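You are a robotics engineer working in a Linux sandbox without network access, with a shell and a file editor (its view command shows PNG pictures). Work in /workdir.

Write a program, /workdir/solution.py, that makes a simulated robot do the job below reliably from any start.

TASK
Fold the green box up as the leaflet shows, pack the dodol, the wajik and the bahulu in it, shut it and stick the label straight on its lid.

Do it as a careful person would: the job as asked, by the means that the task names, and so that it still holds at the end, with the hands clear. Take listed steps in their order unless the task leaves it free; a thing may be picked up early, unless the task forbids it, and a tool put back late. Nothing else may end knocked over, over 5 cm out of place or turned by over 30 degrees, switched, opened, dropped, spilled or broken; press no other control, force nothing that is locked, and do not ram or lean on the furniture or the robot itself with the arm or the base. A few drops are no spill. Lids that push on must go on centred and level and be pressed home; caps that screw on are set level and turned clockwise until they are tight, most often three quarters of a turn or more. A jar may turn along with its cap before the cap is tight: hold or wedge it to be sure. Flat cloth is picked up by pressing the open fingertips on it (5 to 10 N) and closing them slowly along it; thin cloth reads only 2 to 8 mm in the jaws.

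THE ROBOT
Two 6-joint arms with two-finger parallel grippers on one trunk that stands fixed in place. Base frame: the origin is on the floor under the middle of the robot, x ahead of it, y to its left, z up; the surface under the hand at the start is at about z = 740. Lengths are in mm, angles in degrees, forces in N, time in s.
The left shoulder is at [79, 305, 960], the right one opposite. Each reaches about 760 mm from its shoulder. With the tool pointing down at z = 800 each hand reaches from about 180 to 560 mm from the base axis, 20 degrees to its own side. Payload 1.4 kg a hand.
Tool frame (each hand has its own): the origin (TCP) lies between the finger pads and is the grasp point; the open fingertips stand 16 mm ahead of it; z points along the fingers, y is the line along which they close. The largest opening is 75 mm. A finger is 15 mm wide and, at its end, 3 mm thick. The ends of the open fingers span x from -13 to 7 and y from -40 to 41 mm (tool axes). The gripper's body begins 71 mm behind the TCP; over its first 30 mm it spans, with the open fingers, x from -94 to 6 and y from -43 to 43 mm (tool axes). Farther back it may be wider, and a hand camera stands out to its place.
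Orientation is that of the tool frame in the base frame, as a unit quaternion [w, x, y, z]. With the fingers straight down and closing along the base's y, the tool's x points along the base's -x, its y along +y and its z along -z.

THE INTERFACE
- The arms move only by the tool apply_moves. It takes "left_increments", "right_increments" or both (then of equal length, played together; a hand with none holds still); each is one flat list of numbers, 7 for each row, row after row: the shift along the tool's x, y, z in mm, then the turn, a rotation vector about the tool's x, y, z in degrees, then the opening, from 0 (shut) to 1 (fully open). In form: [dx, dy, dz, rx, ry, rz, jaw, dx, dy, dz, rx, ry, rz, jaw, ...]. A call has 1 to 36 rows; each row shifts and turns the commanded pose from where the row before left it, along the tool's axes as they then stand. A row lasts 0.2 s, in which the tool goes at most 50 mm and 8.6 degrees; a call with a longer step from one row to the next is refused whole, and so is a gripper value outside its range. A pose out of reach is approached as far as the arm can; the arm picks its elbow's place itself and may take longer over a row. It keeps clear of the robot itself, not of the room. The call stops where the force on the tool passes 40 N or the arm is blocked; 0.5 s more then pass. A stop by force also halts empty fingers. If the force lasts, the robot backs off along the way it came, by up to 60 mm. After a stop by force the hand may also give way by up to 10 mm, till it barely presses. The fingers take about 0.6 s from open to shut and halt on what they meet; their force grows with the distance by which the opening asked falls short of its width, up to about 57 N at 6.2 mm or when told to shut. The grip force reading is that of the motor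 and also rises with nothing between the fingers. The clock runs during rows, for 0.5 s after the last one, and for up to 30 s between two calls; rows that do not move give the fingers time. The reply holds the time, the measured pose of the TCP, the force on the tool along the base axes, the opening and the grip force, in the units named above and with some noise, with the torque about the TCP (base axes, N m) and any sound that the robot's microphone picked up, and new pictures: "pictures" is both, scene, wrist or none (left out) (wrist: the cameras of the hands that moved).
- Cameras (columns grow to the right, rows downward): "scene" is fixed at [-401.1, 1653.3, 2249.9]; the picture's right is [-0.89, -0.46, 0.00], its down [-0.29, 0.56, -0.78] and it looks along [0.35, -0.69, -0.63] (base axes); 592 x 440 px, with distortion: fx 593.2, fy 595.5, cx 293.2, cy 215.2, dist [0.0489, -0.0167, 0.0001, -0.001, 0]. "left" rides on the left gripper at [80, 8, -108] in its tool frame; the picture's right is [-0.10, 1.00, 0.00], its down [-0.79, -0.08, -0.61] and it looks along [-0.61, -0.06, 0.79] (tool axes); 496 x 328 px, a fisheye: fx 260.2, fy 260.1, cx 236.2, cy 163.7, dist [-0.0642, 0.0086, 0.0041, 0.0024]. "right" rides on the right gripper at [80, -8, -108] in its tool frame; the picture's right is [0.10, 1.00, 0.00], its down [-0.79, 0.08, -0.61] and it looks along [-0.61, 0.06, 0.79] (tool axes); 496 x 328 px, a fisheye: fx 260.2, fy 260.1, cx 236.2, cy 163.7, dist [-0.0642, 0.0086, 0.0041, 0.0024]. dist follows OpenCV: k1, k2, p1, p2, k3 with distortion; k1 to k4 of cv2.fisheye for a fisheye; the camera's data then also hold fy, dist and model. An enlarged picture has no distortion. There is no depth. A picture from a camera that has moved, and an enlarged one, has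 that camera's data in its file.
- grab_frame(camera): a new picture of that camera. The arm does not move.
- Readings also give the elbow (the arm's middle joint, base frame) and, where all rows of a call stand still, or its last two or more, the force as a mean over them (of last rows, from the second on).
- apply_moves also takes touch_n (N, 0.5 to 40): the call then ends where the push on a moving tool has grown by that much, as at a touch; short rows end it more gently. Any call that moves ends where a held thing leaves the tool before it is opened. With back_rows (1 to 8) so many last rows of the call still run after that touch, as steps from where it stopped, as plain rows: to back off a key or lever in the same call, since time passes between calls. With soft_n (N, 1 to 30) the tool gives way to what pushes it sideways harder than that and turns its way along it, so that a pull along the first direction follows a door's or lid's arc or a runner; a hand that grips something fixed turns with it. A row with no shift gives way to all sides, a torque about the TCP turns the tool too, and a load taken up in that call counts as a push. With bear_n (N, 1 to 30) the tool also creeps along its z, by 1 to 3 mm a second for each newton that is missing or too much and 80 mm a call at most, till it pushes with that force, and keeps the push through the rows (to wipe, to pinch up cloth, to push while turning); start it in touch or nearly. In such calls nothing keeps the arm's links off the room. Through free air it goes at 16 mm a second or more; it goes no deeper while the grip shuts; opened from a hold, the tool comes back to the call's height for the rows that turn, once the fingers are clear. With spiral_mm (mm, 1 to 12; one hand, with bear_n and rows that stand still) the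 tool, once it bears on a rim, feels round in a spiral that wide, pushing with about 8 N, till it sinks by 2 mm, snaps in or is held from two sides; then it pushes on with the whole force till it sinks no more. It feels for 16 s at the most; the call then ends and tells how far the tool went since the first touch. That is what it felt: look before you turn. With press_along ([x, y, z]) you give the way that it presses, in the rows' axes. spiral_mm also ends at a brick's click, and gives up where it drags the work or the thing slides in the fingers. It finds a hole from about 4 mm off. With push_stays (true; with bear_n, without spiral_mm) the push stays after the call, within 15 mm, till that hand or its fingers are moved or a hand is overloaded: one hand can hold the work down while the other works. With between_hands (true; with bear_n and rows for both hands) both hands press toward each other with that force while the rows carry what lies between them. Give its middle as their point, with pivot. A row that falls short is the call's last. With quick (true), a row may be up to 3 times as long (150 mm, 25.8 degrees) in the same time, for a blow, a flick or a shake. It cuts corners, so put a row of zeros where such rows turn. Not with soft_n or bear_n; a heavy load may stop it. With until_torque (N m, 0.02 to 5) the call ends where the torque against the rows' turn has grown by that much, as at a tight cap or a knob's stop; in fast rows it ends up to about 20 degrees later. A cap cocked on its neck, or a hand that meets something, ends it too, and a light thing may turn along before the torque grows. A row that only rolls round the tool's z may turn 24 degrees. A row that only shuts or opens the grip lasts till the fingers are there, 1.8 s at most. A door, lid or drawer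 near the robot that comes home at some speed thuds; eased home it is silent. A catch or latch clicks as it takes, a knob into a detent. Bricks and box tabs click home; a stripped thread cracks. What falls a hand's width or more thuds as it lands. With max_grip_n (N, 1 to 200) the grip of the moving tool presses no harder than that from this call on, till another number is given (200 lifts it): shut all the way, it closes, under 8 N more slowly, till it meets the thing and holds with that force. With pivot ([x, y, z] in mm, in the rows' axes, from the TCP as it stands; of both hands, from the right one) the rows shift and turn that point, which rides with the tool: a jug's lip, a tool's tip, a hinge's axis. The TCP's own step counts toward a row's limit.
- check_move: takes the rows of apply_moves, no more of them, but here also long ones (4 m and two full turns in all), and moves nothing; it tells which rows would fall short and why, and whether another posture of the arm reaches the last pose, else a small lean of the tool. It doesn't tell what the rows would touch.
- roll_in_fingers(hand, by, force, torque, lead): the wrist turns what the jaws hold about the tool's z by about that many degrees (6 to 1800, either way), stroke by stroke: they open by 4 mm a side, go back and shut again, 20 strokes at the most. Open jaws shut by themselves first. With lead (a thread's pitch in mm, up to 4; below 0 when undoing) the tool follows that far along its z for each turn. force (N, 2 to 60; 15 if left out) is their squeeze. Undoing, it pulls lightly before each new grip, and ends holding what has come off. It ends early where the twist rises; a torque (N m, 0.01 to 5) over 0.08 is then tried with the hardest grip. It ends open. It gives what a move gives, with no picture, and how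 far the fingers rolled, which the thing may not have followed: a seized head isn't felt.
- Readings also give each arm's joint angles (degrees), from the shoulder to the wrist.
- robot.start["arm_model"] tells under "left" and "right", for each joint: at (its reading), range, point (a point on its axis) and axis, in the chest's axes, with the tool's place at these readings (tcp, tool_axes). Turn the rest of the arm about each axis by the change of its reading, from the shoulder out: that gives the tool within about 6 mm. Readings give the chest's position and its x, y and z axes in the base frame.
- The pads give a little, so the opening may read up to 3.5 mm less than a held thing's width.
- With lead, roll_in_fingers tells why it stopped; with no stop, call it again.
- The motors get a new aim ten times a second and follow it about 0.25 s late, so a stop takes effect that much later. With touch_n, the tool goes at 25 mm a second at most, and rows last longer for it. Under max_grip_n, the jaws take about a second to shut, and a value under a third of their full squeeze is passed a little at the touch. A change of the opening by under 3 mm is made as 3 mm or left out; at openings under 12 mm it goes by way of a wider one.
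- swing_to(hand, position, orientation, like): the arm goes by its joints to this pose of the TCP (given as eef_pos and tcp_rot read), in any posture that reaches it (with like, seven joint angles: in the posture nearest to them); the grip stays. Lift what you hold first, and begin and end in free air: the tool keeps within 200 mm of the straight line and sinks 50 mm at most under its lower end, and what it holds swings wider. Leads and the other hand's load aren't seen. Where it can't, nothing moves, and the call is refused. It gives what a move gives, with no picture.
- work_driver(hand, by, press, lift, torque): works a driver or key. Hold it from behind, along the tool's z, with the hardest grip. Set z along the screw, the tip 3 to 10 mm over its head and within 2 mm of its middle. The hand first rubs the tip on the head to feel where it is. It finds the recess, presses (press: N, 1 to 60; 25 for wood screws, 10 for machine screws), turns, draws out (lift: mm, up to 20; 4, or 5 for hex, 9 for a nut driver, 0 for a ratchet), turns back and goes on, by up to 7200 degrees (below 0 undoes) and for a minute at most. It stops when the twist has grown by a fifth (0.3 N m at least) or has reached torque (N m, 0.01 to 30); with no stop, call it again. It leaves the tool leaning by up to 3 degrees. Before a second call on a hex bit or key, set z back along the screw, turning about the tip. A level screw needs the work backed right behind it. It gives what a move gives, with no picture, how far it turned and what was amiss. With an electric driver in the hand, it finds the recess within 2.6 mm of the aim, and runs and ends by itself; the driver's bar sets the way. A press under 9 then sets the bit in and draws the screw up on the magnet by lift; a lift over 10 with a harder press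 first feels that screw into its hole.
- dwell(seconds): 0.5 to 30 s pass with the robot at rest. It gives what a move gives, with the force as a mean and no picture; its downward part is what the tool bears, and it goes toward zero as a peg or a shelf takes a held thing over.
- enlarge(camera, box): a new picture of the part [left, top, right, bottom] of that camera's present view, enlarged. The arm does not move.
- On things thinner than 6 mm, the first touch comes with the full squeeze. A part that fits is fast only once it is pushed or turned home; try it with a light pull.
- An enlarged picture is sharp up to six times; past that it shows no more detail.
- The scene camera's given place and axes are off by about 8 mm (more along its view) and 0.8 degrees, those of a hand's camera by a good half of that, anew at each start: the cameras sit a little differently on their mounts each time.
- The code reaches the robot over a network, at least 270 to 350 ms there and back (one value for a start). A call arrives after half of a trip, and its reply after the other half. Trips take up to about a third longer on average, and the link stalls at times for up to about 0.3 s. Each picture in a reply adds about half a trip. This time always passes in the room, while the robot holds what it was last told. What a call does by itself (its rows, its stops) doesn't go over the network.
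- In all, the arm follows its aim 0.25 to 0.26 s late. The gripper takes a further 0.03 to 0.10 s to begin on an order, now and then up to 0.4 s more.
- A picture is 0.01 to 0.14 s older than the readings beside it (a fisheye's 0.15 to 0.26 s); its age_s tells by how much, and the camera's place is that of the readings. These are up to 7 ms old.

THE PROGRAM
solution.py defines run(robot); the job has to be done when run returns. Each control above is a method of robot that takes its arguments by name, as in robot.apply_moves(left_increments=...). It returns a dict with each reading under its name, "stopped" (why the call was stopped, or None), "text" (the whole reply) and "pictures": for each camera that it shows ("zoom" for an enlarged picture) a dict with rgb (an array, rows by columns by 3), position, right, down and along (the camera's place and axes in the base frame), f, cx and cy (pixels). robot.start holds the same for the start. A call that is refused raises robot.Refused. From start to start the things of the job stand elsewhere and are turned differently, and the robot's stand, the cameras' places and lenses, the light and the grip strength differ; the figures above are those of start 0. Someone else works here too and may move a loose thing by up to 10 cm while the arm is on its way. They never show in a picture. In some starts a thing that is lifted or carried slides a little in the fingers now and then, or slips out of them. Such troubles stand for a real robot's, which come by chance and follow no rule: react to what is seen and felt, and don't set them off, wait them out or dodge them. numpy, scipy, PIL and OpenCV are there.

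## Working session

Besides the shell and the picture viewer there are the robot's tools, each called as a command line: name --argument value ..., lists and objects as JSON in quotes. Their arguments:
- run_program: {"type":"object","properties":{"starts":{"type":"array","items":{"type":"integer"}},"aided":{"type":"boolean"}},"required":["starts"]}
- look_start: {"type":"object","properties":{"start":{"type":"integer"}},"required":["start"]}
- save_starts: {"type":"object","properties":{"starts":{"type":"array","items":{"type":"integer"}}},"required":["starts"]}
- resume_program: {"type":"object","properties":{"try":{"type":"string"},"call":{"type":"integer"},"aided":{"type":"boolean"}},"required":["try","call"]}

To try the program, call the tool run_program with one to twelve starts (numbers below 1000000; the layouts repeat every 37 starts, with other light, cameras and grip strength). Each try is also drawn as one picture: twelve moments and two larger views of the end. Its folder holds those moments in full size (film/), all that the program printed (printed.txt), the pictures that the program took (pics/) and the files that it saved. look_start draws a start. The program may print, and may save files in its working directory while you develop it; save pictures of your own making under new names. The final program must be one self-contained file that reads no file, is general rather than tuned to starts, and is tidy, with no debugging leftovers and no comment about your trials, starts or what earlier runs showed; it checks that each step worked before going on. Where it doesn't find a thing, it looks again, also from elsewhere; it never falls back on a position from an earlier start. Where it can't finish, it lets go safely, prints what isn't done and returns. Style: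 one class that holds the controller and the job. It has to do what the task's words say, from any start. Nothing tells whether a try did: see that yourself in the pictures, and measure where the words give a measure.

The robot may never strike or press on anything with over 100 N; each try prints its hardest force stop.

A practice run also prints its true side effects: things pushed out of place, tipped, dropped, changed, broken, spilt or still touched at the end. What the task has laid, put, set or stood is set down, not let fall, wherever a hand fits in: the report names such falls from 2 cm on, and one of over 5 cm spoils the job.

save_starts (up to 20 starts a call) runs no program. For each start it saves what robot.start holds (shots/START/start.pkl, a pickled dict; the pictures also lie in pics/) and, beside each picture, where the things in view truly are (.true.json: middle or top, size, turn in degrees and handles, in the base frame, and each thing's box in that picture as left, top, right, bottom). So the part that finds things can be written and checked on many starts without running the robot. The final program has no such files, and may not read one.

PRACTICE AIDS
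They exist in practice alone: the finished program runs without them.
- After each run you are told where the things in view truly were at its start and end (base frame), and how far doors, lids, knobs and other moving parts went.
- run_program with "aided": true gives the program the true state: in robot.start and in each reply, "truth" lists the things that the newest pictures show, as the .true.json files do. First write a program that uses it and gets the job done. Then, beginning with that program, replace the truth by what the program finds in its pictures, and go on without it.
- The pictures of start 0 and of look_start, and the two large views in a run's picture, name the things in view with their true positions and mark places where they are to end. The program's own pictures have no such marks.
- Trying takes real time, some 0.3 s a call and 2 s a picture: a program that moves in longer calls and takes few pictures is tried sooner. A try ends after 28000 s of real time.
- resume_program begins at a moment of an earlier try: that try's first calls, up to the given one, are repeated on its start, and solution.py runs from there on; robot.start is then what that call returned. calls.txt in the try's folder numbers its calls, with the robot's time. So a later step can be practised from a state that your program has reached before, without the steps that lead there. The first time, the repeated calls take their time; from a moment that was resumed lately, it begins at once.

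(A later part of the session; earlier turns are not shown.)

```bash
cd /workdir; python3 - <<'E'
from ed import edit
edit('50_pack.py',
(('''        x, costs = X * flip[:, None], abs(lean) / 4 + abs(spot) / 8''', '''        ways = dict(above='''), '''        x, costs = X * flip[:, None], abs(lean) / 4 + abs(spot) / 8 + abs(tilt) / 3
        upright = aimed(-Z * cos(lean[:, None]) + x * sin(lean[:, None]), x)

        def at(lid, tuck=None, clear=0, up=0, press=0.6, **more):
            angles = {"back": np.interp(lid - start, (0, 25), (self.angles["back"], 90)), "lid": lid, "tuck": tuck or self.angles["tuck"]}
            frames, turn = self.folded(angles), spin(X, tilt + np.interp(lid, (52, 70, 90), (0, 16, 8)))
            along, normal, across = frames["lid"][:3, 1], frames["tuck"][:3, 2], turn @ Y
            corner = carry(frames["lid"], self.panels["tuck"].hinge * Y + HALF_CARD * Y)
            rear = corner - np.interp(lid, (-50, 28, 48, 72, 90), (13, 28, 44, 44, 22)) * (turn @ Z if along @ across > 0 else along)
            jaw = (rear - corner) @ normal / (across @ normal) if tuck else OPEN
            tip = np.c_[-6.3 * np.sign(lean), np.sign(upright[:, 1, 1]) * jaw / 2, 0 * lean]
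            return to(placed(turn @ upright, rear + across * clear + Z * up + X * spot[:, None], tip), jaw=jaw, at=tip, angles=angles,
                      force=frames["lid"][:3, 2] * press, **more)

        first, last = min(start, 38), 25 if start < -35 else 48
'''),
("""tuck=[at(52, tuck, rows=3) for tuck in (95, 112, 130)],
            down=[at(lid, 130, rows=2) for lid in (58, 64, 70)],""", """
            tuck=[at(lid, tuck, 3, rows=3) for lid, tuck in ((49, 95), (51, 112), (53, 130))],
            down=[at(lid, 130, rows=2) for lid in (58, 64, 70)],"""),
("**ways, \n", "**ways,\n"),
("for tilt in (2, -7)]", "for tilt in (0, -5)]"))
E
./mk.sh x2; cd sim; (TAG=a timeout 400 python3 s1.py "(360,0,-30)" & TAG=b timeout 400 python3 s1.py "(400,0,-70)"; wait); bash lg.sh a 16; bash lg.sh b 16
```

```text
{'lid': (11, 11), 'tuck': (83, 83), 'left wing': (88, 88), 'right wing': (88, 88)}
{'lid': (54, 55), 'tuck': (83, 83), 'left wing': (88, 88), 'right wing': (88, 88)}
{'lid': (68, 65), 'tuck': (96, 100), 'left wing': (88, 88), 'right wing': (88, 88)}
{'lid': (72, 66), 'tuck': (95, 99), 'left wing': (88, 88), 'right wing': (88, 88)}
{'lid': (68, 67), 'tuck': (92, 99), 'left wing': (88, 88), 'right wing': (88, 88)}
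{'lid': (-67, -71), 'tuck': (82, 82), 'left wing': (88, 88), 'right wing': (87, 88)}
{'lid': (13, 13), 'tuck': (83, 83), 'left wing': (88, 88), 'right wing': (88, 88)}
{'lid': (55, 54), 'tuck': (83, 82), 'left wing': (88, 89), 'right wing': (90, 89)}
{'lid': (56, 55), 'tuck': (82, 82), 'left wing': (88, 88), 'right wing': (90, 88)}
{'lid': (57, 55), 'tuck': (83, 82), 'left wing': (88, 88), 'right wing': (90, 88)}
[70] tuck t=158.4 | l tip[-22.9 -11.3 109.8] err[ 0.8 -5.1  4. ] F[ 7.8 -3.4  4.4] w34.3 B353,-9,741,-29,0 l=56.8 tf=110.2
[71] down t=160.4 | l tip[-21.8 -24.2  89.5] err[ 1.8 -4.2  4.5] F[-11.    4.6   1.4] w34.3 B355,-9,741,-29,0 l=69.0 tf=109.3
[72] home t=163.6 | l tip[-23.6 -58.5  60.3] err[-0.1  9.2 -4.5] F[ 2.   1.1 16.1] w75.1 B354,-10,741,-28,0 fw=85.7 l=92.6 tf=86.5
[73] leave t=165.9 | l tip[-23.5 -67.2 125.4] err[0.2 0.4 0.7] F[-1.4  1.9 -4.4] w75.0 B354,-10,741,-28,0 fw=85.5 l=65.1 tf=99.7
=== shut the lid by left t=166.0 cost -27 along [  0.   -0.9 -10. ] box [356.9  -1.5 -29. ] 
[77] over t=172.0 | l tip[-23.4 -23.6 113.5] err[ 0.7 -2.5 -1.2] F[ 2.1 -0.2  3.7] w75.0 B354,-10,741,-28,0 fw=85.5 l=64.8 tf=99.6
[80] tuck t=176.6 | l tip[-23.2  -4.  108.4] err[ 0.8 -2.6 -0.3] F[ 8.1 -3.1  2.3] w33.7 B354,-10,741,-28,0 fw=85.5 l=64.7 tf=99.6
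[81] down t=178.6 | l tip[-22.7 -13.   90.6] err[1.3 2.1 1.7] F[-12.1   6.9   1. ] w33.7 B354,-10,741,-28,0 fw=85.5 l=78.2 tf=96.4
[82] home t=181.9 | l tip[-23.9 -59.5  60.3] err[ 0.1  8.  -5.6] F[ 2.1  0.8 15.5] w75.1 B354,-10,741,-29,0 fw=85.1 l=92.6 tf=86.5
[83] leave t=184.1 | l tip[-23.9 -67.2 126.7] err[0.2 0.3 0.7] F[-2.3  2.3 -3.8] w75.0 B354,-9,741,-29,0 fw=84.9 l=65.9 tf=99.1
=== shut the lid by right t=184.2 cost -32 along [  0.   0. -10.] box [356.1  -3.1 -29.1] 
[88] over t=196.5 | r tip[ -1.8 -22.  110.8] err[-1.4 -4.3 -1.4] F[2.5 9.7 1.7] w75.0 B354,-10,741,-29,0 fw=84.9 l=65.9 tf=99.0
[91] tuck t=201.1 | r tip[ -0.3  -1.1 107.6] err[ 0.1 -3.  -0.6] F[ 0.2 -1.8  2.5] w33.8 B354,-10,741,-29,0 fw=84.9 l=65.8 tf=99.0
[92] down t=203.1 | r tip[-1.  -9.7 90.3] err[-0.6  1.4  1.4] F[3.1 9.1 0.3] w33.7 B354,-10,741,-29,0 fw=84.8 l=79.0 tf=95.7
[93] home t=206.4 | r tip[  0.7 -68.8  58.1] err[ 1.1 -3.3 -5.9] F[ 0.1  1.8 15. ] w75.1 B354,-10,741,-29,0 fw=84.8 l=92.8 tf=86.3
[94] leave t=208.6 | r tip[  1.6 -65.8 124.2] err[ 2.1 -0.3  0.2] F[-0.8  0.6 -3.9] w75.0 B354,-10,741,-29,0 fw=84.8 l=67.4 tf=98.9
[66] tuck t=162.5 | r tip[ 49.  -16.2 106.7] err[ 1.3 -7.9  3.8] F[ 0.8 -0.5  6.3] w34.1 B319,-10,741,-28,0 l=58.9 tf=105.6
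[67] down t=164.5 | r tip[ 48.3 -28.8  81.6] err[ 0.6 -8.9 -0.9] F[1.2 7.2 1.5] w34.1 B318,-10,741,-28,0 l=75.0 tf=103.8
[68] home t=167.7 | r tip[ 49.5 -45.6  71.6] err[ 1.9 21.5 10.6] F[-4.3 -5.7 17.2] w75.2 B318,-10,741,-28,0 l=77.9 tf=77.2
[69] leave t=170.0 | r tip[ 48.4 -63.6 122.5] err[0.6 3.4 1.6] F[-0.5  1.2 -4. ] w75.0 B318,-10,741,-28,0 l=54.3 tf=82.5
=== shut the lid by right t=170.1 cost -30 along [  0.   0. -10.] box [323.5  -1.  -29.1] 
[73] over t=180.8 | r tip[ 31.7 -26.4 104.5] err[-1.1 -3.7 -2.4] F[2.1 6.8 1.5] w75.0 B318,-10,741,-28,0 l=52.3 tf=82.5
[76] tuck t=185.5 | r tip[ 32.4 -10.5 107.3] err[-0.3 -7.8  4.6] F[2.2 0.2 7. ] w34.1 B318,-10,741,-28,0 l=56.9 tf=114.3
[77] down t=187.5 | r tip[ 32.8 -21.3  83.3] err[ 0.1 -4.2  1.9] F[3.5 6.2 2.1] w34.2 B318,-9,741,-28,0 l=74.6 tf=114.7
[78] home t=190.7 | r tip[ 34.9 -29.7  77. ] err[ 2.2 36.2 18.2] F[-6.1 -4.  18.6] w75.3 B318,-9,741,-29,0 l=65.2 tf=99.9
[79] leave t=192.9 | r tip[ 34.  -63.1 120. ] err[1.1 2.6 1.3] F[-0.8  1.  -4.2] w75.0 B318,-12,741,-29,0 l=54.8 tf=82.5
=== shut the lid by left t=193.1 cost -31 along [  0.   -0.9 -10. ] box [322.   -0.9 -30.1] 
[84] over t=205.4 | l tip[  2.5 -27.8 110.7] err[ 0.7 -2.3 -0.8] F[1.9 0.3 4.2] w75.0 B318,-12,741,-29,0 l=50.7 tf=82.5
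[87] tuck t=210.0 | l tip[  2.8 -11.2 109.7] err[ 1.1 -5.6  4.6] F[ 7.8 -3.7  4.3] w34.3 B318,-12,741,-29,0 l=55.7 tf=109.9
[88] down t=212.0 | l tip[  3.9 -23.7  89.2] err[ 2.1 -3.7  4.9] F[-11.2   5.8   1.9] w34.3 B320,-13,741,-29,0 l=69.0 tf=108.6
[89] home t=215.3 | l tip[  1.  -47.6  74. ] err[-0.9 20.7 10.3] F[13.6 -4.4 23.2] w75.1 B319,-14,741,-29,0 l=78.1 tf=96.8
[90] leave t=217.5 | l tip[  1.7 -67.3 124.8] err[-0.2  0.7  1.1] F[-2.1  1.7 -3.7] w75.0 B319,-14,741,-29,0 fw=85.9 l=55.4 tf=82.4
```

```bash
cd /workdir; python3 - <<'E'
from ed import edit
edit('50_pack.py',
("spin(X, tilt + np.interp(lid, (52, 70, 90), (0, 16, 8)))", "spin(X, tilt + np.interp(lid, (46, 67, 70), (0, 13, 0)))"),
("(-50, 28, 48, 72, 90), (13, 28, 44, 44, 22)", "(-50, 26, 44, 70, 90), (13, 28, 42, 42, 22)"),
("min(start, 38), 25 if start < -35 else 48", "min(start, 36), 25 if start < -35 else 44"),
("((49, 95), (51, 112), (53, 130))", "((45, 98), (46, 122), (46, 150))"),
("[at(lid, 130, rows=2) for lid in (58, 64, 70)]", "[at(lid, 150, 2, rows=2) for lid in (53, 60, 67)]"),
("home=[at(72, rows=3),", "home=[at(70, 110, rows=2), at(72, rows=3),"))
E
./mk.sh x2; cd sim; (TAG=a timeout 400 python3 s1.py "(360,0,-30)" & TAG=b timeout 400 python3 s1.py "(400,0,-70)"; wait); bash lg.sh a 99 | grep -A5 "=== shut" | head -12; bash lg.sh b 99| grep -A5 "=== shut" | head -12
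```

```text
{'lid': (16, 12), 'tuck': (83, 83), 'left wing': (85, 88), 'right wing': (87, 88)}
{'lid': (69, 65), 'tuck': (96, 100), 'left wing': (85, 88), 'right wing': (87, 88)}
{'lid': (72, 66), 'tuck': (95, 99), 'left wing': (85, 88), 'right wing': (87, 88)}
{'lid': (73, 67), 'tuck': (95, 99), 'left wing': (85, 88), 'right wing': (87, 88)}
{'lid': (68, 68), 'tuck': (99, 99), 'left wing': (88, 88), 'right wing': (88, 88)}
{'lid': (-72, -71), 'tuck': (82, 82), 'left wing': (88, 88), 'right wing': (87, 88)}
{'lid': (-72, -71), 'tuck': (81, 82), 'left wing': (88, 88), 'right wing': (87, 88)}
{'lid': (21, 21), 'tuck': (81, 83), 'left wing': (88, 88), 'right wing': (88, 88)}
{'lid': (54, 55), 'tuck': (83, 83), 'left wing': (88, 88), 'right wing': (88, 88)}
{'lid': (69, 64), 'tuck': (95, 99), 'left wing': (88, 88), 'right wing': (88, 88)}
=== shut the lid by right t=139.2 cost -29 along [  0.   0. -10.] box [351.2  -2.1 -29.9] 
[62] over t=149.2 | r tip[ -0.2 -29.5 112.2] err[ 0.  -1.   0.5] F[0.7 9.9 1. ] w75.0 B350,-7,741,-29,0 l=50.7 tf=82.5
[64] tuck t=152.9 | r tip[  0.9  -9.  115.3] err[ 1.1 -8.4  5.1] F[ -0.8 -12.6   1.5] w22.6 B350,-7,741,-29,0 l=55.8 tf=119.1
[65] down t=154.9 | r tip[  0.8 -20.1  93.9] err[ 1.1 -4.8  5. ] F[0.2 5.8 4.3] w22.7 B350,-7,741,-29,0 l=71.4 tf=119.1
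[66] home t=158.5 | r tip[ -1.7 -69.8  63.1] err[-1.3 -0.7 -2.9] F[-0.8  1.  10.7] w75.0 B351,-6,741,-30,0 fw=85.6 l=92.6 tf=86.5
[67] leave t=160.7 | r tip[ -0.3 -68.1 126.6] err[-0.   1.1  0.6] F[-1.2  0.  -4.1] w75.0 B351,-6,741,-30,0 fw=85.5 l=65.0 tf=99.7
=== shut the lid by right t=160.9 cost -33 along [  0.   0. -10.] box [355.6   1.1 -30.5] 
[71] over t=167.2 | r tip[ -1.6 -24.6 113.5] err[-1.6 -5.1 -1.9] F[0.6 9.4 1.1] w75.0 B351,-6,741,-30,0 fw=85.5 l=64.6 tf=99.7
[74] tuck t=171.8 | r tip[  0.1   4.1 112.5] err[ 0.1 -4.5 -1.5] F[ -0.7 -11.1  -1.1] w21.5 B351,-6,741,-30,0 fw=85.5 l=64.5 tf=99.6
[75] down t=173.8 | r tip[ -1.    1.2 103.4] err[-1.   8.6  9.6] F[-0.8  8.1  3.9] w21.4 B351,-6,741,-30,0 fw=85.5 l=68.6 tf=96.2
[76] home t=177.5 | r tip[ -0.7 -67.3  63.4] err[-0.8  0.3 -4.6] F[-0.9  3.3 10.1] w75.1 B351,-6,741,-30,0 fw=85.1 l=92.6 tf=86.5
[77] leave t=179.7 | r tip[  0.1 -66.5 128.6] err[-0.   1.1  0.6] F[-1.   0.7 -3.4] w75.0 B351,-6,741,-30,0 fw=85.0 l=65.8 tf=99.0
=== shut the lid by right t=163.4 cost -30 along [  0.   0. -10.] box [348.8  17.1 -21.5] 
[74] over t=178.9 | r tip[  0.2 -27.7 112.3] err[ 0.3 -0.5  0.4] F[1.9 9.  1.4] w75.0 B342,3,741,-21,0 l=43.8 tf=82.5
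[75] tuck t=181.5 | r tip[  1.1  -5.4 120.1] err[ 1.3 -6.2  9.8] F[ -2.3 -11.6   3.1] w22.8 B343,3,741,-21,0 l=46.7 tf=136.2
[76] down t=183.5 | r tip[  2.5  -9.4 100.6] err[ 2.7  4.4 11.6] F[1.  6.5 5. ] w22.8 B344,3,749,-21,8 l=70.3 tf=136.2
[77] home t=187.4 | r tip[  4.2 -29.9  85.4] err[ 4.3 37.9 19.1] F[-1.3  6.5 18. ] w75.1 B347,11,741,-21,0 fw=85.7 l=68.7 tf=96.2
[78] leave t=189.6 | r tip[  0.3 -65.1 127.5] err[0.5 2.6 1.3] F[-0.8  0.9 -3.8] w75.0 B347,10,741,-21,0 fw=85.7 l=54.7 tf=82.6
=== shut the lid by right t=189.7 cost -30 along [  0.   0. -10.] box [353.1  22.2 -21.8] 
[82] over t=196.4 | r tip[ -1.5 -31.2 110.6] err[-1.2 -4.5 -2. ] F[1.6 9.2 0.8] w75.0 B346,10,741,-21,0 fw=85.7 l=50.0 tf=82.5
[84] tuck t=200.0 | r tip[ -0.3  -9.1 117.6] err[  0.1 -10.4   6.5] F[ -2.  -12.7   2.1] w22.6 B346,10,741,-21,0 fw=85.7 l=52.3 tf=129.2
[85] down t=202.0 | r tip[ -0.3 -15.5  97.3] err[ 0.1 -0.9  7.8] F[0.3 6.7 5.2] w22.5 B346,10,746,-21,5 fw=85.7 l=72.0 tf=129.6
[86] home t=205.8 | r tip[ -1.1 -67.5  62.9] err[-0.7  2.  -3.4] F[-0.2  3.  10.1] w75.1 B349,17,741,-21,0 fw=85.2 l=92.6 tf=86.5
[87] leave t=208.1 | r tip[ -0.2 -68.4 127. ] err[0.1 1.  0.7] F[-0.3  0.7 -3.7] w75.0 B349,18,741,-21,0 fw=85.1 l=64.4 tf=99.3
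```

```bash
cd /workdir
./mk.sh x2; ls runs/025_start23/ck* | head -3; timeout 300 python3 smoke.py $(ls runs/025_start23/ck0* | head -1) 1500 2>&1 | tail -8 | cut -c1-200; (./dr.sh "[14,22,11,16,18,26,12,10]" dodol - > v/dry_d.txt 2>&1 &)
```

```text
runs/025_start23/ck0_call40.pkl
runs/025_start23/ck10_call138.pkl
runs/025_start23/ck11_call154.pkl
  File "/workdir/smoke.py", line 18, in <module>
    G = {}; exec(open('/workdir/solution.py').read(), G); G['run'](Fake()); print(open('out.txt').read()[-int(sys.argv[2]) if len(sys.argv) > 2 else -1500:])
                                                          ~~~~~~~~^^^^^^^^
  File "<string>", line 2398, in run
  File "<string>", line 2377, in __init__
  File "<string>", line 269, in __init__
  File "<string>", line 289, in read_arm
KeyError: 'arm_model'
```

```bash
cd /workdir; cat smoke.py; cd sim; timeout 200 python3 - <<'E'
import subprocess
s=open('/workdir/solution.py').read()
open('/tmp/keep.py','w').write(s)
open('/workdir/solution.py','w').write(s+"\nSTEPS=2\n")
try: subprocess.run(['python3','/workdir/sim/go.py','22'],timeout=190)
finally: open('/workdir/solution.py','w').write(s)
E
grep -v '  look' out/run_start22/out.txt | cut -c1-170 | tail -14
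```

```text
"""smoke.py ckfile : runs solution.py against an ideal fake robot (exceptions only)"""
import sys, os, pickle, numpy as np
from scipy.spatial.transform import Rotation as R
state, start, truth, n = pickle.load(open(sys.argv[1], 'rb')); N = sys.argv[1].split('start')[1].split('/')[0]
os.makedirs(f'/workdir/sim/out/smoke_start{N}', exist_ok=True); os.chdir(f'/workdir/sim/out/smoke_start{N}')
class Fake:
    Refused = RuntimeError
    def __init__(s): s.r = dict(state['reply']); s.r['pictures'] = {**start['pictures'], 'zoom': start['pictures']['scene']}; s.start = s.r; s.r['stopped'] = None
    def apply_moves(s, **k):
        s.r = dict(s.r)
        for h in ('left', 'right'):
            rows = np.reshape(k.get(h + '_increments', []), (-1, 7)); w, x, y, z = s.r[h + '_tcp_rot']; q = R.from_quat([x, y, z, w]); p = np.array(s.r[h + '_eef_pos'])
            for row in rows:
                assert 0 <= row[6] <= 1; p = p + q.apply(row[:3]); q = q * R.from_rotvec(row[3:6], degrees=True); s.r[h + '_grip_width'] = max(2, row[6] * 75)
            s.r[h + '_eef_pos'] = p; s.r[h + '_tcp_rot'] = q.as_quat()[[3, 0, 1, 2]]
        s.r['t'] += 1; return s.r
    def __getattr__(s, k): return lambda **kw: s.r
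G = {}; exec(open('/workdir/solution.py').read(), G); G['run'](Fake()); print(open('out.txt').read()[-int(sys.argv[2]) if len(sys.argv) > 2 else -1500:])
22 robot 112 s; real 61 s; calls 47
  File "/workdir/sim/out/run_start22/prog.py", line 2472, in stages
    p.persist('fold', p.fold_tray, 75); say('TRAY DONE')
    ~~~~~~~~~^^^^^^^^^^^^^^^^^^^^^^^^^
  File "/workdir/sim/out/run_start22/prog.py", line 2469, in _persist
    Packer.persist(s, lack, f, tries)
    ~~~~~~~~~~~~~~^^^^^^^^^^^^^^^^^^^
  File "/workdir/sim/out/run_start22/prog.py", line 2327, in persist
    if one_try():
       ~~~~~~~^^
  File "/workdir/sim/out/run_start22/prog.py", line 2465, in f
    if s.reply['t'] > LIMIT or s.k > STEPS or max(vars(s).get('count', {0: 0}).values()) > REPEAT: raise Over
                                              ~~~^^^^^^^^^^^^^^^^^^^^^^^^^^^^^^^^^^^^^^^
ValueError: max() iterable argument is empty
```

```bash
cd /workdir; sed -i "s/max(vars(s).get('count', {0: 0}).values())/max([0, *vars(s).get('count', {}).values()])/" ex/x2.py; cat > st.sh <<'E'
#!/bin/bash
# st.sh start steps: a short stand-in run of solution.py
cd /workdir; cp solution.py /tmp/keep.py; echo "STEPS = ${2:-3}" >> solution.py; timeout 400 python3 sim/go.py $1; cp /tmp/keep.py solution.py
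grep -v '  look' sim/out/run_start$1/out.txt | cut -c1-150 | tail -${3:-6}
E
chmod +x st.sh; ./mk.sh x2; ./st.sh 22 3
```

```text
22 robot 144 s; real 61 s; calls 63
[60] press t=137.6 | l tip[-197.1    3.4    2.7] err[-1.8  3.2  0.9] F[-3.7 -4.4 24.9] w66.2 B320,-61,742,-86,0 riw=56.5 rwt=1.8
[61] lift t=141.0 | l tip[-188.7    4.5   25.7] err[0.7 4.4 1. ] F[-10.2  -5.7  23.2] w55.7 B320,-61,742,-86,0 liw=49.6 lwt=-1.8 riw=56.5 rwt=1.8
[62] leave t=144.0 | l tip[-196.7    0.3   66.1] err[ 0.3  0.4 -0.1] F[ 6.4  6.8 -1.7] w75.0 B321,-63,741,-86,0 liw=21.0 riw=56.5 rwt=1.8
steps 4 fold
END Over()
[63] end t=144.2 B321,-63,741,-86,0 liw=21.0 riw=56.5 rwt=1.8
```

run_program --starts '[9,23,8,22,19,2,4,5,13,25]' --aided true

```text
start 9: the program ran to its end; ended at 794 s after 322 calls; force stops 1, the hardest at 40 N; side effects: raya box is still touched; raya box right front ear is still touched; raya box flap is still touched; picture: runs/026_start9/film.png
truly, at the start (base frame, mm): green box middle [311.0, 24.0, 741.0], turned -86.0 degrees; dodol middle [483.0, 202.0, 749.0], turned -97.0 degrees; green box inside top [315.0, 25.0, 743.0], turned -86.0 degrees; wajik middle [446.0, 346.0, 749.0], turned 127.0 degrees; bahulu middle [280.0, 440.0, 749.0], turned -47.0 degrees; label middle [361.0, -349.0, 815.0], turned -69.0 degrees; green box right front ear middle [234.0, -99.0, 741.0], turned to -0.0 degrees (shut 90.0, open 0.0); green box right outer wall middle [319.0, -105.0, 741.0], turned to -0.0 degrees (shut 90.0, open 0.0); green box front wall middle [226.0, 19.0, 741.0], turned to 0.0 degrees (shut 90.0, open 0.0); green box right wall top middle [321.0, -140.0, 741.0], turned to 0.0 degrees (shut 90.0, open 0.0); green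 box left inner wall middle [299.0, 223.0, 741.0], turned to 0.0 degrees (shut 90.0, open 0.0); green box right inner wall middle [323.0, -174.0, 741.0], turned to 0.0 degrees (shut 90.0, open 0.0); green box right back ear middle [402.0, -89.0, 741.0], turned to 0.0 degrees (shut 90.0, open 0.0); green box left wall top middle [301.0, 189.0, 741.0], turned to 0.0 degrees (shut 90.0, open 0.0); green box back wall middle [396.0, 30.0, 741.0], turned to -0.0 degrees (shut 90.0, open 0.0); green box left outer wall middle [303.0, 154.0, 741.0], turned to -0.0 degrees (shut 90.0, open 0.0)
truly, at the end (base frame, mm): green box middle [256.0, 26.0, 741.0], turned -120.0 degrees; dodol middle [483.0, 210.0, 749.0], turned -90.0 degrees; green box inside top [259.0, 24.0, 743.0], turned -120.0 degrees; wajik middle [446.0, 346.0, 749.0], turned 127.0 degrees; bahulu middle [280.0, 440.0, 749.0], turned -47.0 degrees; label middle [361.0, -349.0, 815.0], turned -69.0 degrees; green box tuck flap middle [446.0, -83.0, 780.0], turned to 90.9 degrees (shut 90.0, open 0.0); green box right back ear middle [269.0, -118.0, 745.0], turned to 0.8 degrees (shut 90.0, open 0.0); green box right lid wing middle [357.0, -135.0, 773.0], turned to 84.9 degrees (shut 90.0, open 0.0); green box right outer wall middle [191.0, -86.0, 742.0], turned to 0.0 degrees (shut 90.0, open 0.0); green box back wall middle [330.0, -16.0, 745.0], turned to 5.5 degrees (shut 90.0, open 0.0); green box lid middle [402.0, -58.0, 750.0], turned to -3.0 degrees (shut 90.0, open 0.0); green box right front ear middle [159.0, -54.0, 770.0], turned to 10.7 degrees (shut 90.0, open 0.0); green box right wall top middle [174.0, -117.0, 742.0], turned to 0.6 degrees (shut 90.0, open 0.0); green box front wall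 middle [214.0, 50.0, 772.0], turned to 101.0 degrees (shut 90.0, open 0.0); green box right inner wall middle [163.0, -136.0, 766.0], turned to 52.1 degrees (shut 90.0, open 0.0)
truly, parts that move: green box right front ear turns from 90 (shut) to 0 (open) degrees: -0 at the start, -9.7 to 10.8 on the way, 10.7 at the end; green box right outer wall turns from 90 (shut) to 0 (open) degrees: -0 at the start, -0.7 to 0.5 on the way, 0 at the end; green box front wall turns from 90 (shut) to 0 (open) degrees: 0 at the start, -0.5 to 139.6 on the way, 101 at the end; green box right wall top turns from 90 (shut) to 0 (open) degrees: 0 at the start, 0 to 11 on the way, 0.6 at the end; green box left inner wall turns from 90 (shut) to 0 (open) degrees: 0 at the start, -0.5 to 105.9 on the way, 44.3 at the end; green box right inner wall turns from 90 (shut) to 0 (open) degrees: 0 at the start, -0.5 to 105.7 on the way, 52.1 at the end; green box right back ear turns from 90 (shut) to 0 (open) degrees: 0 at the start, 0 to 1.5 on the way, 0.8 at the end; green box left wall top turns from 90 (shut) to 0 (open) degrees: 0 at the start, -1.2 to 10.8 on the way, 0.2 at the end

start 23: the program ran to its end; ended at 975 s after 394 calls; force stops 4, the hardest at 40 N; side effects: raya box left inner is still touched; picture: runs/026_start23/film.png
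truly, at the start (base frame, mm): green box middle [368.0, 42.0, 741.0], turned -87.0 degrees; dodol middle [667.0, 267.0, 749.0], turned -64.0 degrees; green box inside top [372.0, 42.0, 743.0], turned -87.0 degrees; wajik middle [527.0, 359.0, 749.0], turned 30.0 degrees; bahulu middle [396.0, 377.0, 749.0], turned 108.0 degrees; label middle [500.0, -179.0, 815.0], turned -126.0 degrees; green box right front ear middle [289.0, -81.0, 741.0], turned to -0.0 degrees (shut 90.0, open 0.0); green box left inner wall middle [359.0, 241.0, 741.0], turned to 0.0 degrees (shut 90.0, open 0.0); green box front wall middle [283.0, 38.0, 741.0], turned to 0.0 degrees (shut 90.0, open 0.0); green box left wall top middle [360.0, 207.0, 741.0], turned to 0.0 degrees (shut 90.0, open 0.0); green box right outer wall middle [374.0, -88.0, 741.0], turned to -0.0 degrees (shut 90.0, open 0.0); green box left outer wall middle [362.0, 172.0, 741.0], turned to -0.0 degrees (shut 90.0, open 0.0); green box right wall top middle [375.0, -123.0, 741.0], turned to 0.0 degrees (shut 90.0, open 0.0); green box left back ear middle [446.0, 164.0, 741.0], turned to 0.0 degrees (shut 90.0, open 0.0); green box right inner wall middle [377.0, -157.0, 741.0], turned to 0.0 degrees (shut 90.0, open 0.0); green box left front ear middle [278.0, 157.0, 741.0], turned to -0.0 degrees (shut 90.0, open 0.0)
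truly, at the end (base frame, mm): green box middle [356.0, -72.0, 745.0], turned -1.0 degrees; dodol middle [667.0, 267.0, 749.0], turned -64.0 degrees; green box inside top [356.0, -68.0, 746.0], turned -1.0 degrees; wajik middle [527.0, 359.0, 749.0], turned 30.0 degrees; bahulu middle [396.0, 377.0, 749.0], turned 108.0 degrees; label middle [500.0, -179.0, 815.0], turned -126.0 degrees; green box tuck flap middle [358.0, 161.0, 781.0], turned to 57.9 degrees (shut 90.0, open 0.0); green box back wall middle [357.0, 13.0, 743.0], turned to 6.7 degrees (shut 90.0, open 0.0); green box front wall middle [355.0, -128.0, 779.0], turned to 83.0 degrees (shut 90.0, open 0.0); green box right back ear middle [475.0, 10.0, 744.0], turned to 1.3 degrees (shut 90.0, open 0.0); green box lid middle [358.0, 97.0, 751.0], turned to 2.7 degrees (shut 90.0, open 0.0); green box right outer wall middle [486.0, -74.0, 745.0], turned to 0.8 degrees (shut 90.0, open 0.0); green box right front ear middle [474.0, -129.0, 778.0], turned to 0.6 degrees (shut 90.0, open 0.0); green box left lid wing middle [270.0, 95.0, 774.0], turned to 89.2 degrees (shut 90.0, open 0.0); green box right lid wing middle [445.0, 93.0, 774.0], turned to 89.4 degrees (shut 90.0, open 0.0); green box right wall top middle [521.0, -74.0, 746.0], turned to 0.7 degrees (shut 90.0, open 0.0)
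truly, parts that move: green box right front ear turns from 90 (shut) to 0 (open) degrees: -0 at the start, -11 to 1.1 on the way, 0.6 at the end; green box left inner wall turns from 90 (shut) to 0 (open) degrees: 0 at the start, -0.3 to 106.3 on the way, 51.3 at the end; green box front wall turns from 90 (shut) to 0 (open) degrees: 0 at the start, 0 to 140.7 on the way, 83 at the end; green box left wall top turns from 90 (shut) to 0 (open) degrees: 0 at the start, 0 to 8.7 on the way, 0.3 at the end; green box right outer wall turns from 90 (shut) to 0 (open) degrees: -0 at the start, -0.3 to 1.8 on the way, 0.8 at the end; green box left outer wall turns from 90 (shut) to 0 (open) degrees: -0 at the start, -0.7 to 2.2 on the way, 0.1 at the end; green box right wall top turns from 90 (shut) to 0 (open) degrees: 0 at the start, 0 to 8.7 on the way, 0.7 at the end; green box left back ear turns from 90 (shut) to 0 (open) degrees: 0 at the start, 0 to 1 on the way, 0.8 at the end

start 8: the program ran to its end; ended at 798 s after 308 calls; force stops 2, the hardest at 40 N; side effects: raya box right front ear is still touched; raya box flap is still touched; raya box left back ear is still touched; picture: runs/026_start8/film.png
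truly, at the start (base frame, mm): green box middle [349.0, -46.0, 741.0], turned -103.0 degrees; dodol middle [472.0, 275.0, 749.0], turned -50.0 degrees; green box inside top [353.0, -47.0, 743.0], turned -103.0 degrees; wajik middle [443.0, 404.0, 749.0], turned 6.0 degrees; bahulu middle [268.0, 157.0, 749.0], turned 124.0 degrees; label middle [525.0, -305.0, 815.0], turned -103.0 degrees; green box front wall middle [266.0, -27.0, 741.0], turned to 0.0 degrees (shut 90.0, open 0.0); green box right outer wall middle [321.0, -173.0, 741.0], turned to -0.0 degrees (shut 90.0, open 0.0); green box right front ear middle [241.0, -143.0, 741.0], turned to -0.0 degrees (shut 90.0, open 0.0); green box back wall middle [433.0, -65.0, 741.0], turned to -0.0 degrees (shut 90.0, open 0.0); green box right wall top middle [313.0, -207.0, 741.0], turned to 0.0 degrees (shut 90.0, open 0.0); green box right back ear middle [405.0, -180.0, 741.0], turned to 0.0 degrees (shut 90.0, open 0.0); green box right inner wall middle [306.0, -240.0, 741.0], turned to 0.0 degrees (shut 90.0, open 0.0); green box left front ear middle [293.0, 89.0, 741.0], turned to -0.0 degrees (shut 90.0, open 0.0); green box left outer wall middle [378.0, 81.0, 741.0], turned to -0.0 degrees (shut 90.0, open 0.0); green box left inner wall middle [393.0, 149.0, 741.0], turned to 0.0 degrees (shut 90.0, open 0.0)
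truly, at the end (base frame, mm): green box middle [281.0, 170.0, 744.0], turned -145.0 degrees; dodol middle [459.0, 317.0, 749.0], turned -99.0 degrees; green box inside top [283.0, 166.0, 746.0], turned -145.0 degrees; wajik middle [443.0, 404.0, 749.0], turned 6.0 degrees; bahulu middle [218.0, 222.0, 749.0], turned 126.0 degrees; label middle [525.0, -305.0, 815.0], turned -103.0 degrees; green box tuck flap middle [361.0, 51.0, 908.0], turned to 54.7 degrees (shut 90.0, open 0.0); green box left back ear middle [422.0, 173.0, 768.0], turned to -11.6 degrees (shut 90.0, open 0.0); green box left outer wall middle [388.0, 243.0, 746.0], turned to 1.0 degrees (shut 90.0, open 0.0); green box left wall top middle [417.0, 263.0, 747.0], turned to 1.3 degrees (shut 90.0, open 0.0); green box lid middle [351.0, 67.0, 838.0], turned to 5.2 degrees (shut 90.0, open 0.0); green box left front ear middle [353.0, 275.0, 772.0], turned to -1.0 degrees (shut 90.0, open 0.0); green box left inner wall middle [438.0, 278.0, 768.0], turned to 41.0 degrees (shut 90.0, open 0.0); green box left lid wing middle [412.0, 133.0, 852.0], turned to 87.0 degrees (shut 90.0, open 0.0); green box back wall middle [323.0, 109.0, 771.0], turned to 48.3 degrees (shut 90.0, open 0.0); green box right lid wing middle [267.0, 33.0, 851.0], turned to 87.8 degrees (shut 90.0, open 0.0)
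truly, parts that move: green box front wall turns from 90 (shut) to 0 (open) degrees: 0 at the start, 0 to 140.9 on the way, 104.3 at the end; green box right outer wall turns from 90 (shut) to 0 (open) degrees: -0 at the start, -2.9 to 1.5 on the way, 0 at the end; green box right front ear turns from 90 (shut) to 0 (open) degrees: -0 at the start, -9.4 to 12.8 on the way, 6.7 at the end; green box back wall turns from 90 (shut) to 0 (open) degrees: -0 at the start, -0.2 to 66.1 on the way, 48.3 at the end; green box right wall top turns from 90 (shut) to 0 (open) degrees: 0 at the start, 0 to 9.5 on the way, 0.9 at the end; green box right back ear turns from 90 (shut) to 0 (open) degrees: 0 at the start, 0 to 1.3 on the way, 0.9 at the end; green box right inner wall turns from 90 (shut) to 0 (open) degrees: 0 at the start, -0.3 to 106 on the way, 49.3 at the end; green box left front ear turns from 90 (shut) to 0 (open) degrees: -0 at the start, -9.4 to -0 on the way, -1 at the end

start 22: the program ran to its end; ended at 1816 s after 713 calls; force stops 1, the hardest at 40 N; side effects: raya box right front ear is still touched; raya box flap is still touched; picture: runs/026_start22/film.png
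truly, at the start (base frame, mm): green box middle [305.0, -53.0, 741.0], turned -88.0 degrees; dodol middle [567.0, 133.0, 749.0], turned -11.0 degrees; green box inside top [309.0, -52.0, 743.0], turned -88.0 degrees; wajik middle [459.0, 240.0, 749.0], turned 154.0 degrees; bahulu middle [288.0, 271.0, 749.0], turned -12.0 degrees; label middle [579.0, -324.0, 815.0], turned -128.0 degrees; green box left inner wall middle [298.0, 146.0, 741.0], turned to 0.0 degrees (shut 90.0, open 0.0); green box front wall middle [219.0, -55.0, 741.0], turned to -0.0 degrees (shut 90.0, open 0.0); green box left wall top middle [300.0, 112.0, 741.0], turned to 0.0 degrees (shut 90.0, open 0.0); green box right front ear middle [224.0, -174.0, 741.0], turned to -0.0 degrees (shut 90.0, open 0.0); green box right outer wall middle [309.0, -183.0, 741.0], turned to -0.0 degrees (shut 90.0, open 0.0); green box left back ear middle [385.0, 69.0, 741.0], turned to 0.0 degrees (shut 90.0, open 0.0); green box back wall middle [390.0, -50.0, 741.0], turned to -0.0 degrees (shut 90.0, open 0.0); green box left outer wall middle [301.0, 77.0, 741.0], turned to -0.0 degrees (shut 90.0, open 0.0); green box right wall top middle [310.0, -217.0, 741.0], turned to 0.0 degrees (shut 90.0, open 0.0); green box right back ear middle [392.0, -169.0, 741.0], turned to 0.0 degrees (shut 90.0, open 0.0)
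truly, at the end (base frame, mm): green box middle [270.0, 60.0, 742.0], turned -119.0 degrees; dodol middle [574.0, 175.0, 749.0], turned -37.0 degrees; green box inside top [274.0, 58.0, 743.0], turned -119.0 degrees; wajik middle [459.0, 240.0, 749.0], turned 154.0 degrees; bahulu middle [282.0, 278.0, 749.0], turned -18.0 degrees; label middle [580.0, -324.0, 815.0], turned -128.0 degrees; green box tuck flap middle [448.0, -39.0, 826.0], turned to 86.0 degrees (shut 90.0, open 0.0); green box lid middle [413.0, -19.0, 781.0], turned to 0.7 degrees (shut 90.0, open 0.0); green box left front ear middle [279.0, 191.0, 772.0], turned to -1.4 degrees (shut 90.0, open 0.0); green box right lid wing middle [362.0, -93.0, 803.0], turned to 84.3 degrees (shut 90.0, open 0.0); green box left outer wall middle [334.0, 174.0, 742.0], turned to -0.0 degrees (shut 90.0, open 0.0); green box left inner wall middle [361.0, 224.0, 767.0], turned to 50.9 degrees (shut 90.0, open 0.0); green box left wall top middle [350.0, 204.0, 743.0], turned to 0.2 degrees (shut 90.0, open 0.0); green box left lid wing middle [448.0, 61.0, 804.0], turned to 89.0 degrees (shut 90.0, open 0.0); green box left back ear middle [400.0, 124.0, 753.0], turned to 1.1 degrees (shut 90.0, open 0.0); green box front wall middle [222.0, 87.0, 773.0], turned to 86.9 degrees (shut 90.0, open 0.0)
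truly, parts that move: green box left inner wall turns from 90 (shut) to 0 (open) degrees: 0 at the start, -0.1 to 106.4 on the way, 50.9 at the end; green box front wall turns from 90 (shut) to 0 (open) degrees: -0 at the start, -0.5 to 138.1 on the way, 86.9 at the end; green box left wall top turns from 90 (shut) to 0 (open) degrees: 0 at the start, 0 to 10.2 on the way, 0.2 at the end; green box right front ear turns from 90 (shut) to 0 (open) degrees: -0 at the start, -6.5 to 1.2 on the way, -0.9 at the end; green box right outer wall turns from 90 (shut) to 0 (open) degrees: -0 at the start, -0.3 to 3.8 on the way, 0 at the end; green box left back ear turns from 90 (shut) to 0 (open) degrees: 0 at the start, 0 to 4.6 on the way, 1.1 at the end; green box back wall turns from 90 (shut) to 0 (open) degrees: -0 at the start, -0.7 to 59.6 on the way, 26.2 at the end; green box left outer wall turns from 90 (shut) to 0 (open) degrees: -0 at the start, -0.4 to 4.3 on the way, -0 at the end

start 19: the program ran to its end; ended at 1168 s after 411 calls; force stops 1, the hardest at 40 N; side effects: raya box flap is still touched; picture: runs/026_start19/film.png
truly, at the start (base frame, mm): green box middle [343.0, 121.0, 741.0], turned -106.0 degrees; dodol middle [522.0, 490.0, 749.0], turned 60.0 degrees; green box inside top [347.0, 120.0, 743.0], turned -106.0 degrees; wajik middle [497.0, 344.0, 749.0], turned 119.0 degrees; bahulu middle [410.0, 464.0, 749.0], turned -160.0 degrees; label middle [550.0, -291.0, 815.0], turned -87.0 degrees; green box right outer wall middle [306.0, -4.0, 741.0], turned to -0.0 degrees (shut 90.0, open 0.0); green box right wall top middle [296.0, -37.0, 741.0], turned to 0.0 degrees (shut 90.0, open 0.0); green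 box right front ear middle [229.0, 31.0, 741.0], turned to -0.0 degrees (shut 90.0, open 0.0); green box right inner wall middle [287.0, -70.0, 741.0], turned to 0.0 degrees (shut 90.0, open 0.0); green box right back ear middle [390.0, -17.0, 741.0], turned to 0.0 degrees (shut 90.0, open 0.0); green box front wall middle [261.0, 145.0, 741.0], turned to 0.0 degrees (shut 90.0, open 0.0); green box left inner wall middle [399.0, 312.0, 741.0], turned to 0.0 degrees (shut 90.0, open 0.0); green box back wall middle [425.0, 97.0, 741.0], turned to -0.0 degrees (shut 90.0, open 0.0); green box left front ear middle [296.0, 259.0, 741.0], turned to -0.0 degrees (shut 90.0, open 0.0); green box left wall top middle [389.0, 279.0, 741.0], turned to 0.0 degrees (shut 90.0, open 0.0)
truly, at the end (base frame, mm): green box middle [433.0, 92.0, 745.0], turned -150.0 degrees; dodol middle [522.0, 490.0, 749.0], turned 60.0 degrees; green box inside top [435.0, 88.0, 747.0], turned -150.0 degrees; wajik middle [502.0, 348.0, 749.0], turned 118.0 degrees; bahulu middle [410.0, 464.0, 749.0], turned -160.0 degrees; label middle [550.0, -291.0, 815.0], turned -87.0 degrees; green box right lid wing middle [441.0, -96.0, 776.0], turned to 91.6 degrees (shut 90.0, open 0.0); green box tuck flap middle [548.0, -108.0, 784.0], turned to 62.8 degrees (shut 90.0, open 0.0); green box back wall middle [475.0, 18.0, 745.0], turned to 10.2 degrees (shut 90.0, open 0.0); green box lid middle [517.0, -54.0, 753.0], turned to -1.0 degrees (shut 90.0, open 0.0); green box front wall middle [405.0, 140.0, 780.0], turned to 82.4 degrees (shut 90.0, open 0.0); green box right back ear middle [371.0, -40.0, 745.0], turned to 0.7 degrees (shut 90.0, open 0.0); green box right outer wall middle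 [320.0, 27.0, 746.0], turned to 0.7 degrees (shut 90.0, open 0.0); green box right front ear middle [302.0, 81.0, 779.0], turned to -1.0 degrees (shut 90.0, open 0.0); green box left lid wing middle [591.0, -9.0, 776.0], turned to 89.2 degrees (shut 90.0, open 0.0); green box left back ear middle [577.0, 79.0, 745.0], turned to 1.1 degrees (shut 90.0, open 0.0)
truly, parts that move: green box right outer wall turns from 90 (shut) to 0 (open) degrees: -0 at the start, -0.1 to 5.2 on the way, 0.7 at the end; green box right wall top turns from 90 (shut) to 0 (open) degrees: 0 at the start, 0 to 11.7 on the way, 0.2 at the end; green box right front ear turns from 90 (shut) to 0 (open) degrees: -0 at the start, -6.7 to 0.1 on the way, -1 at the end; green box right inner wall turns from 90 (shut) to 0 (open) degrees: 0 at the start, -0.2 to 91 on the way, 43.2 at the end; green box right back ear turns from 90 (shut) to 0 (open) degrees: 0 at the start, 0 to 1 on the way, 0.7 at the end; green box front wall turns from 90 (shut) to 0 (open) degrees: 0 at the start, 0 to 139.5 on the way, 82.4 at the end; green box left inner wall turns from 90 (shut) to 0 (open) degrees: 0 at the start, -0.1 to 109.1 on the way, 52.5 at the end; green box back wall turns from 90 (shut) to 0 (open) degrees: -0 at the start, -0.1 to 61.9 on the way, 10.2 at the end

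start 2: the program ran to its end; ended at 1700 s after 653 calls; force stops 0; side effects: raya box right front ear is still touched; picture: runs/026_start2/film.png
truly, at the start (base frame, mm): green box middle [368.0, -205.0, 741.0], turned -57.0 degrees; dodol middle [448.0, 173.0, 749.0], turned 96.0 degrees; green box inside top [371.0, -202.0, 743.0], turned -57.0 degrees; wajik middle [352.0, 300.0, 749.0], turned -130.0 degrees; bahulu middle [301.0, 168.0, 749.0], turned 129.0 degrees; label middle [506.0, -430.0, 815.0], turned -124.0 degrees; green box front wall middle [297.0, -252.0, 741.0], turned to 0.0 degrees (shut 90.0, open 0.0); green box back wall middle [440.0, -157.0, 741.0], turned to -0.0 degrees (shut 90.0, open 0.0); green box left front ear middle [232.0, -152.0, 741.0], turned to -0.0 degrees (shut 90.0, open 0.0); green box left outer wall middle [296.0, -96.0, 741.0], turned to -0.0 degrees (shut 90.0, open 0.0); green box right front ear middle [363.0, -350.0, 741.0], turned to -0.0 degrees (shut 90.0, open 0.0); green box right outer wall middle [440.0, -313.0, 741.0], turned to -0.0 degrees (shut 90.0, open 0.0); green box left wall top middle [277.0, -67.0, 741.0], turned to 0.0 degrees (shut 90.0, open 0.0); green box left inner wall middle [258.0, -39.0, 741.0], turned to 0.0 degrees (shut 90.0, open 0.0); green box left back ear middle [373.0, -59.0, 741.0], turned to 0.0 degrees (shut 90.0, open 0.0); green box right back ear middle [504.0, -257.0, 741.0], turned to 0.0 degrees (shut 90.0, open 0.0)
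truly, at the end (base frame, mm): green box middle [274.0, -30.0, 742.0], turned -123.0 degrees; dodol middle [448.0, 173.0, 749.0], turned 96.0 degrees; green box inside top [277.0, -32.0, 743.0], turned -123.0 degrees; wajik middle [352.0, 300.0, 749.0], turned -130.0 degrees; bahulu middle [299.0, 172.0, 749.0], turned 124.0 degrees; label middle [506.0, -430.0, 815.0], turned -124.0 degrees; green box right outer wall middle [203.0, -139.0, 742.0], turned to 0.0 degrees (shut 90.0, open 0.0); green box right back ear middle [279.0, -175.0, 748.0], turned to 0.1 degrees (shut 90.0, open 0.0); green box tuck flap middle [465.0, -154.0, 802.0], turned to 57.2 degrees (shut 90.0, open 0.0); green box right front ear middle [165.0, -101.0, 772.0], turned to 3.4 degrees (shut 90.0, open 0.0); green box right lid wing middle [362.0, -191.0, 789.0], turned to 90.0 degrees (shut 90.0, open 0.0); green box back wall middle [345.0, -76.0, 749.0], turned to 12.9 degrees (shut 90.0, open 0.0); green box right wall top middle [184.0, -168.0, 742.0], turned to 0.7 degrees (shut 90.0, open 0.0); green box front wall middle [229.0, -1.0, 773.0], turned to 91.3 degrees (shut 90.0, open 0.0); green box right inner wall middle [172.0, -186.0, 767.0], turned to 53.3 degrees (shut 90.0, open 0.0); green box lid middle [414.0, -121.0, 766.0], turned to -1.8 degrees (shut 90.0, open 0.0)
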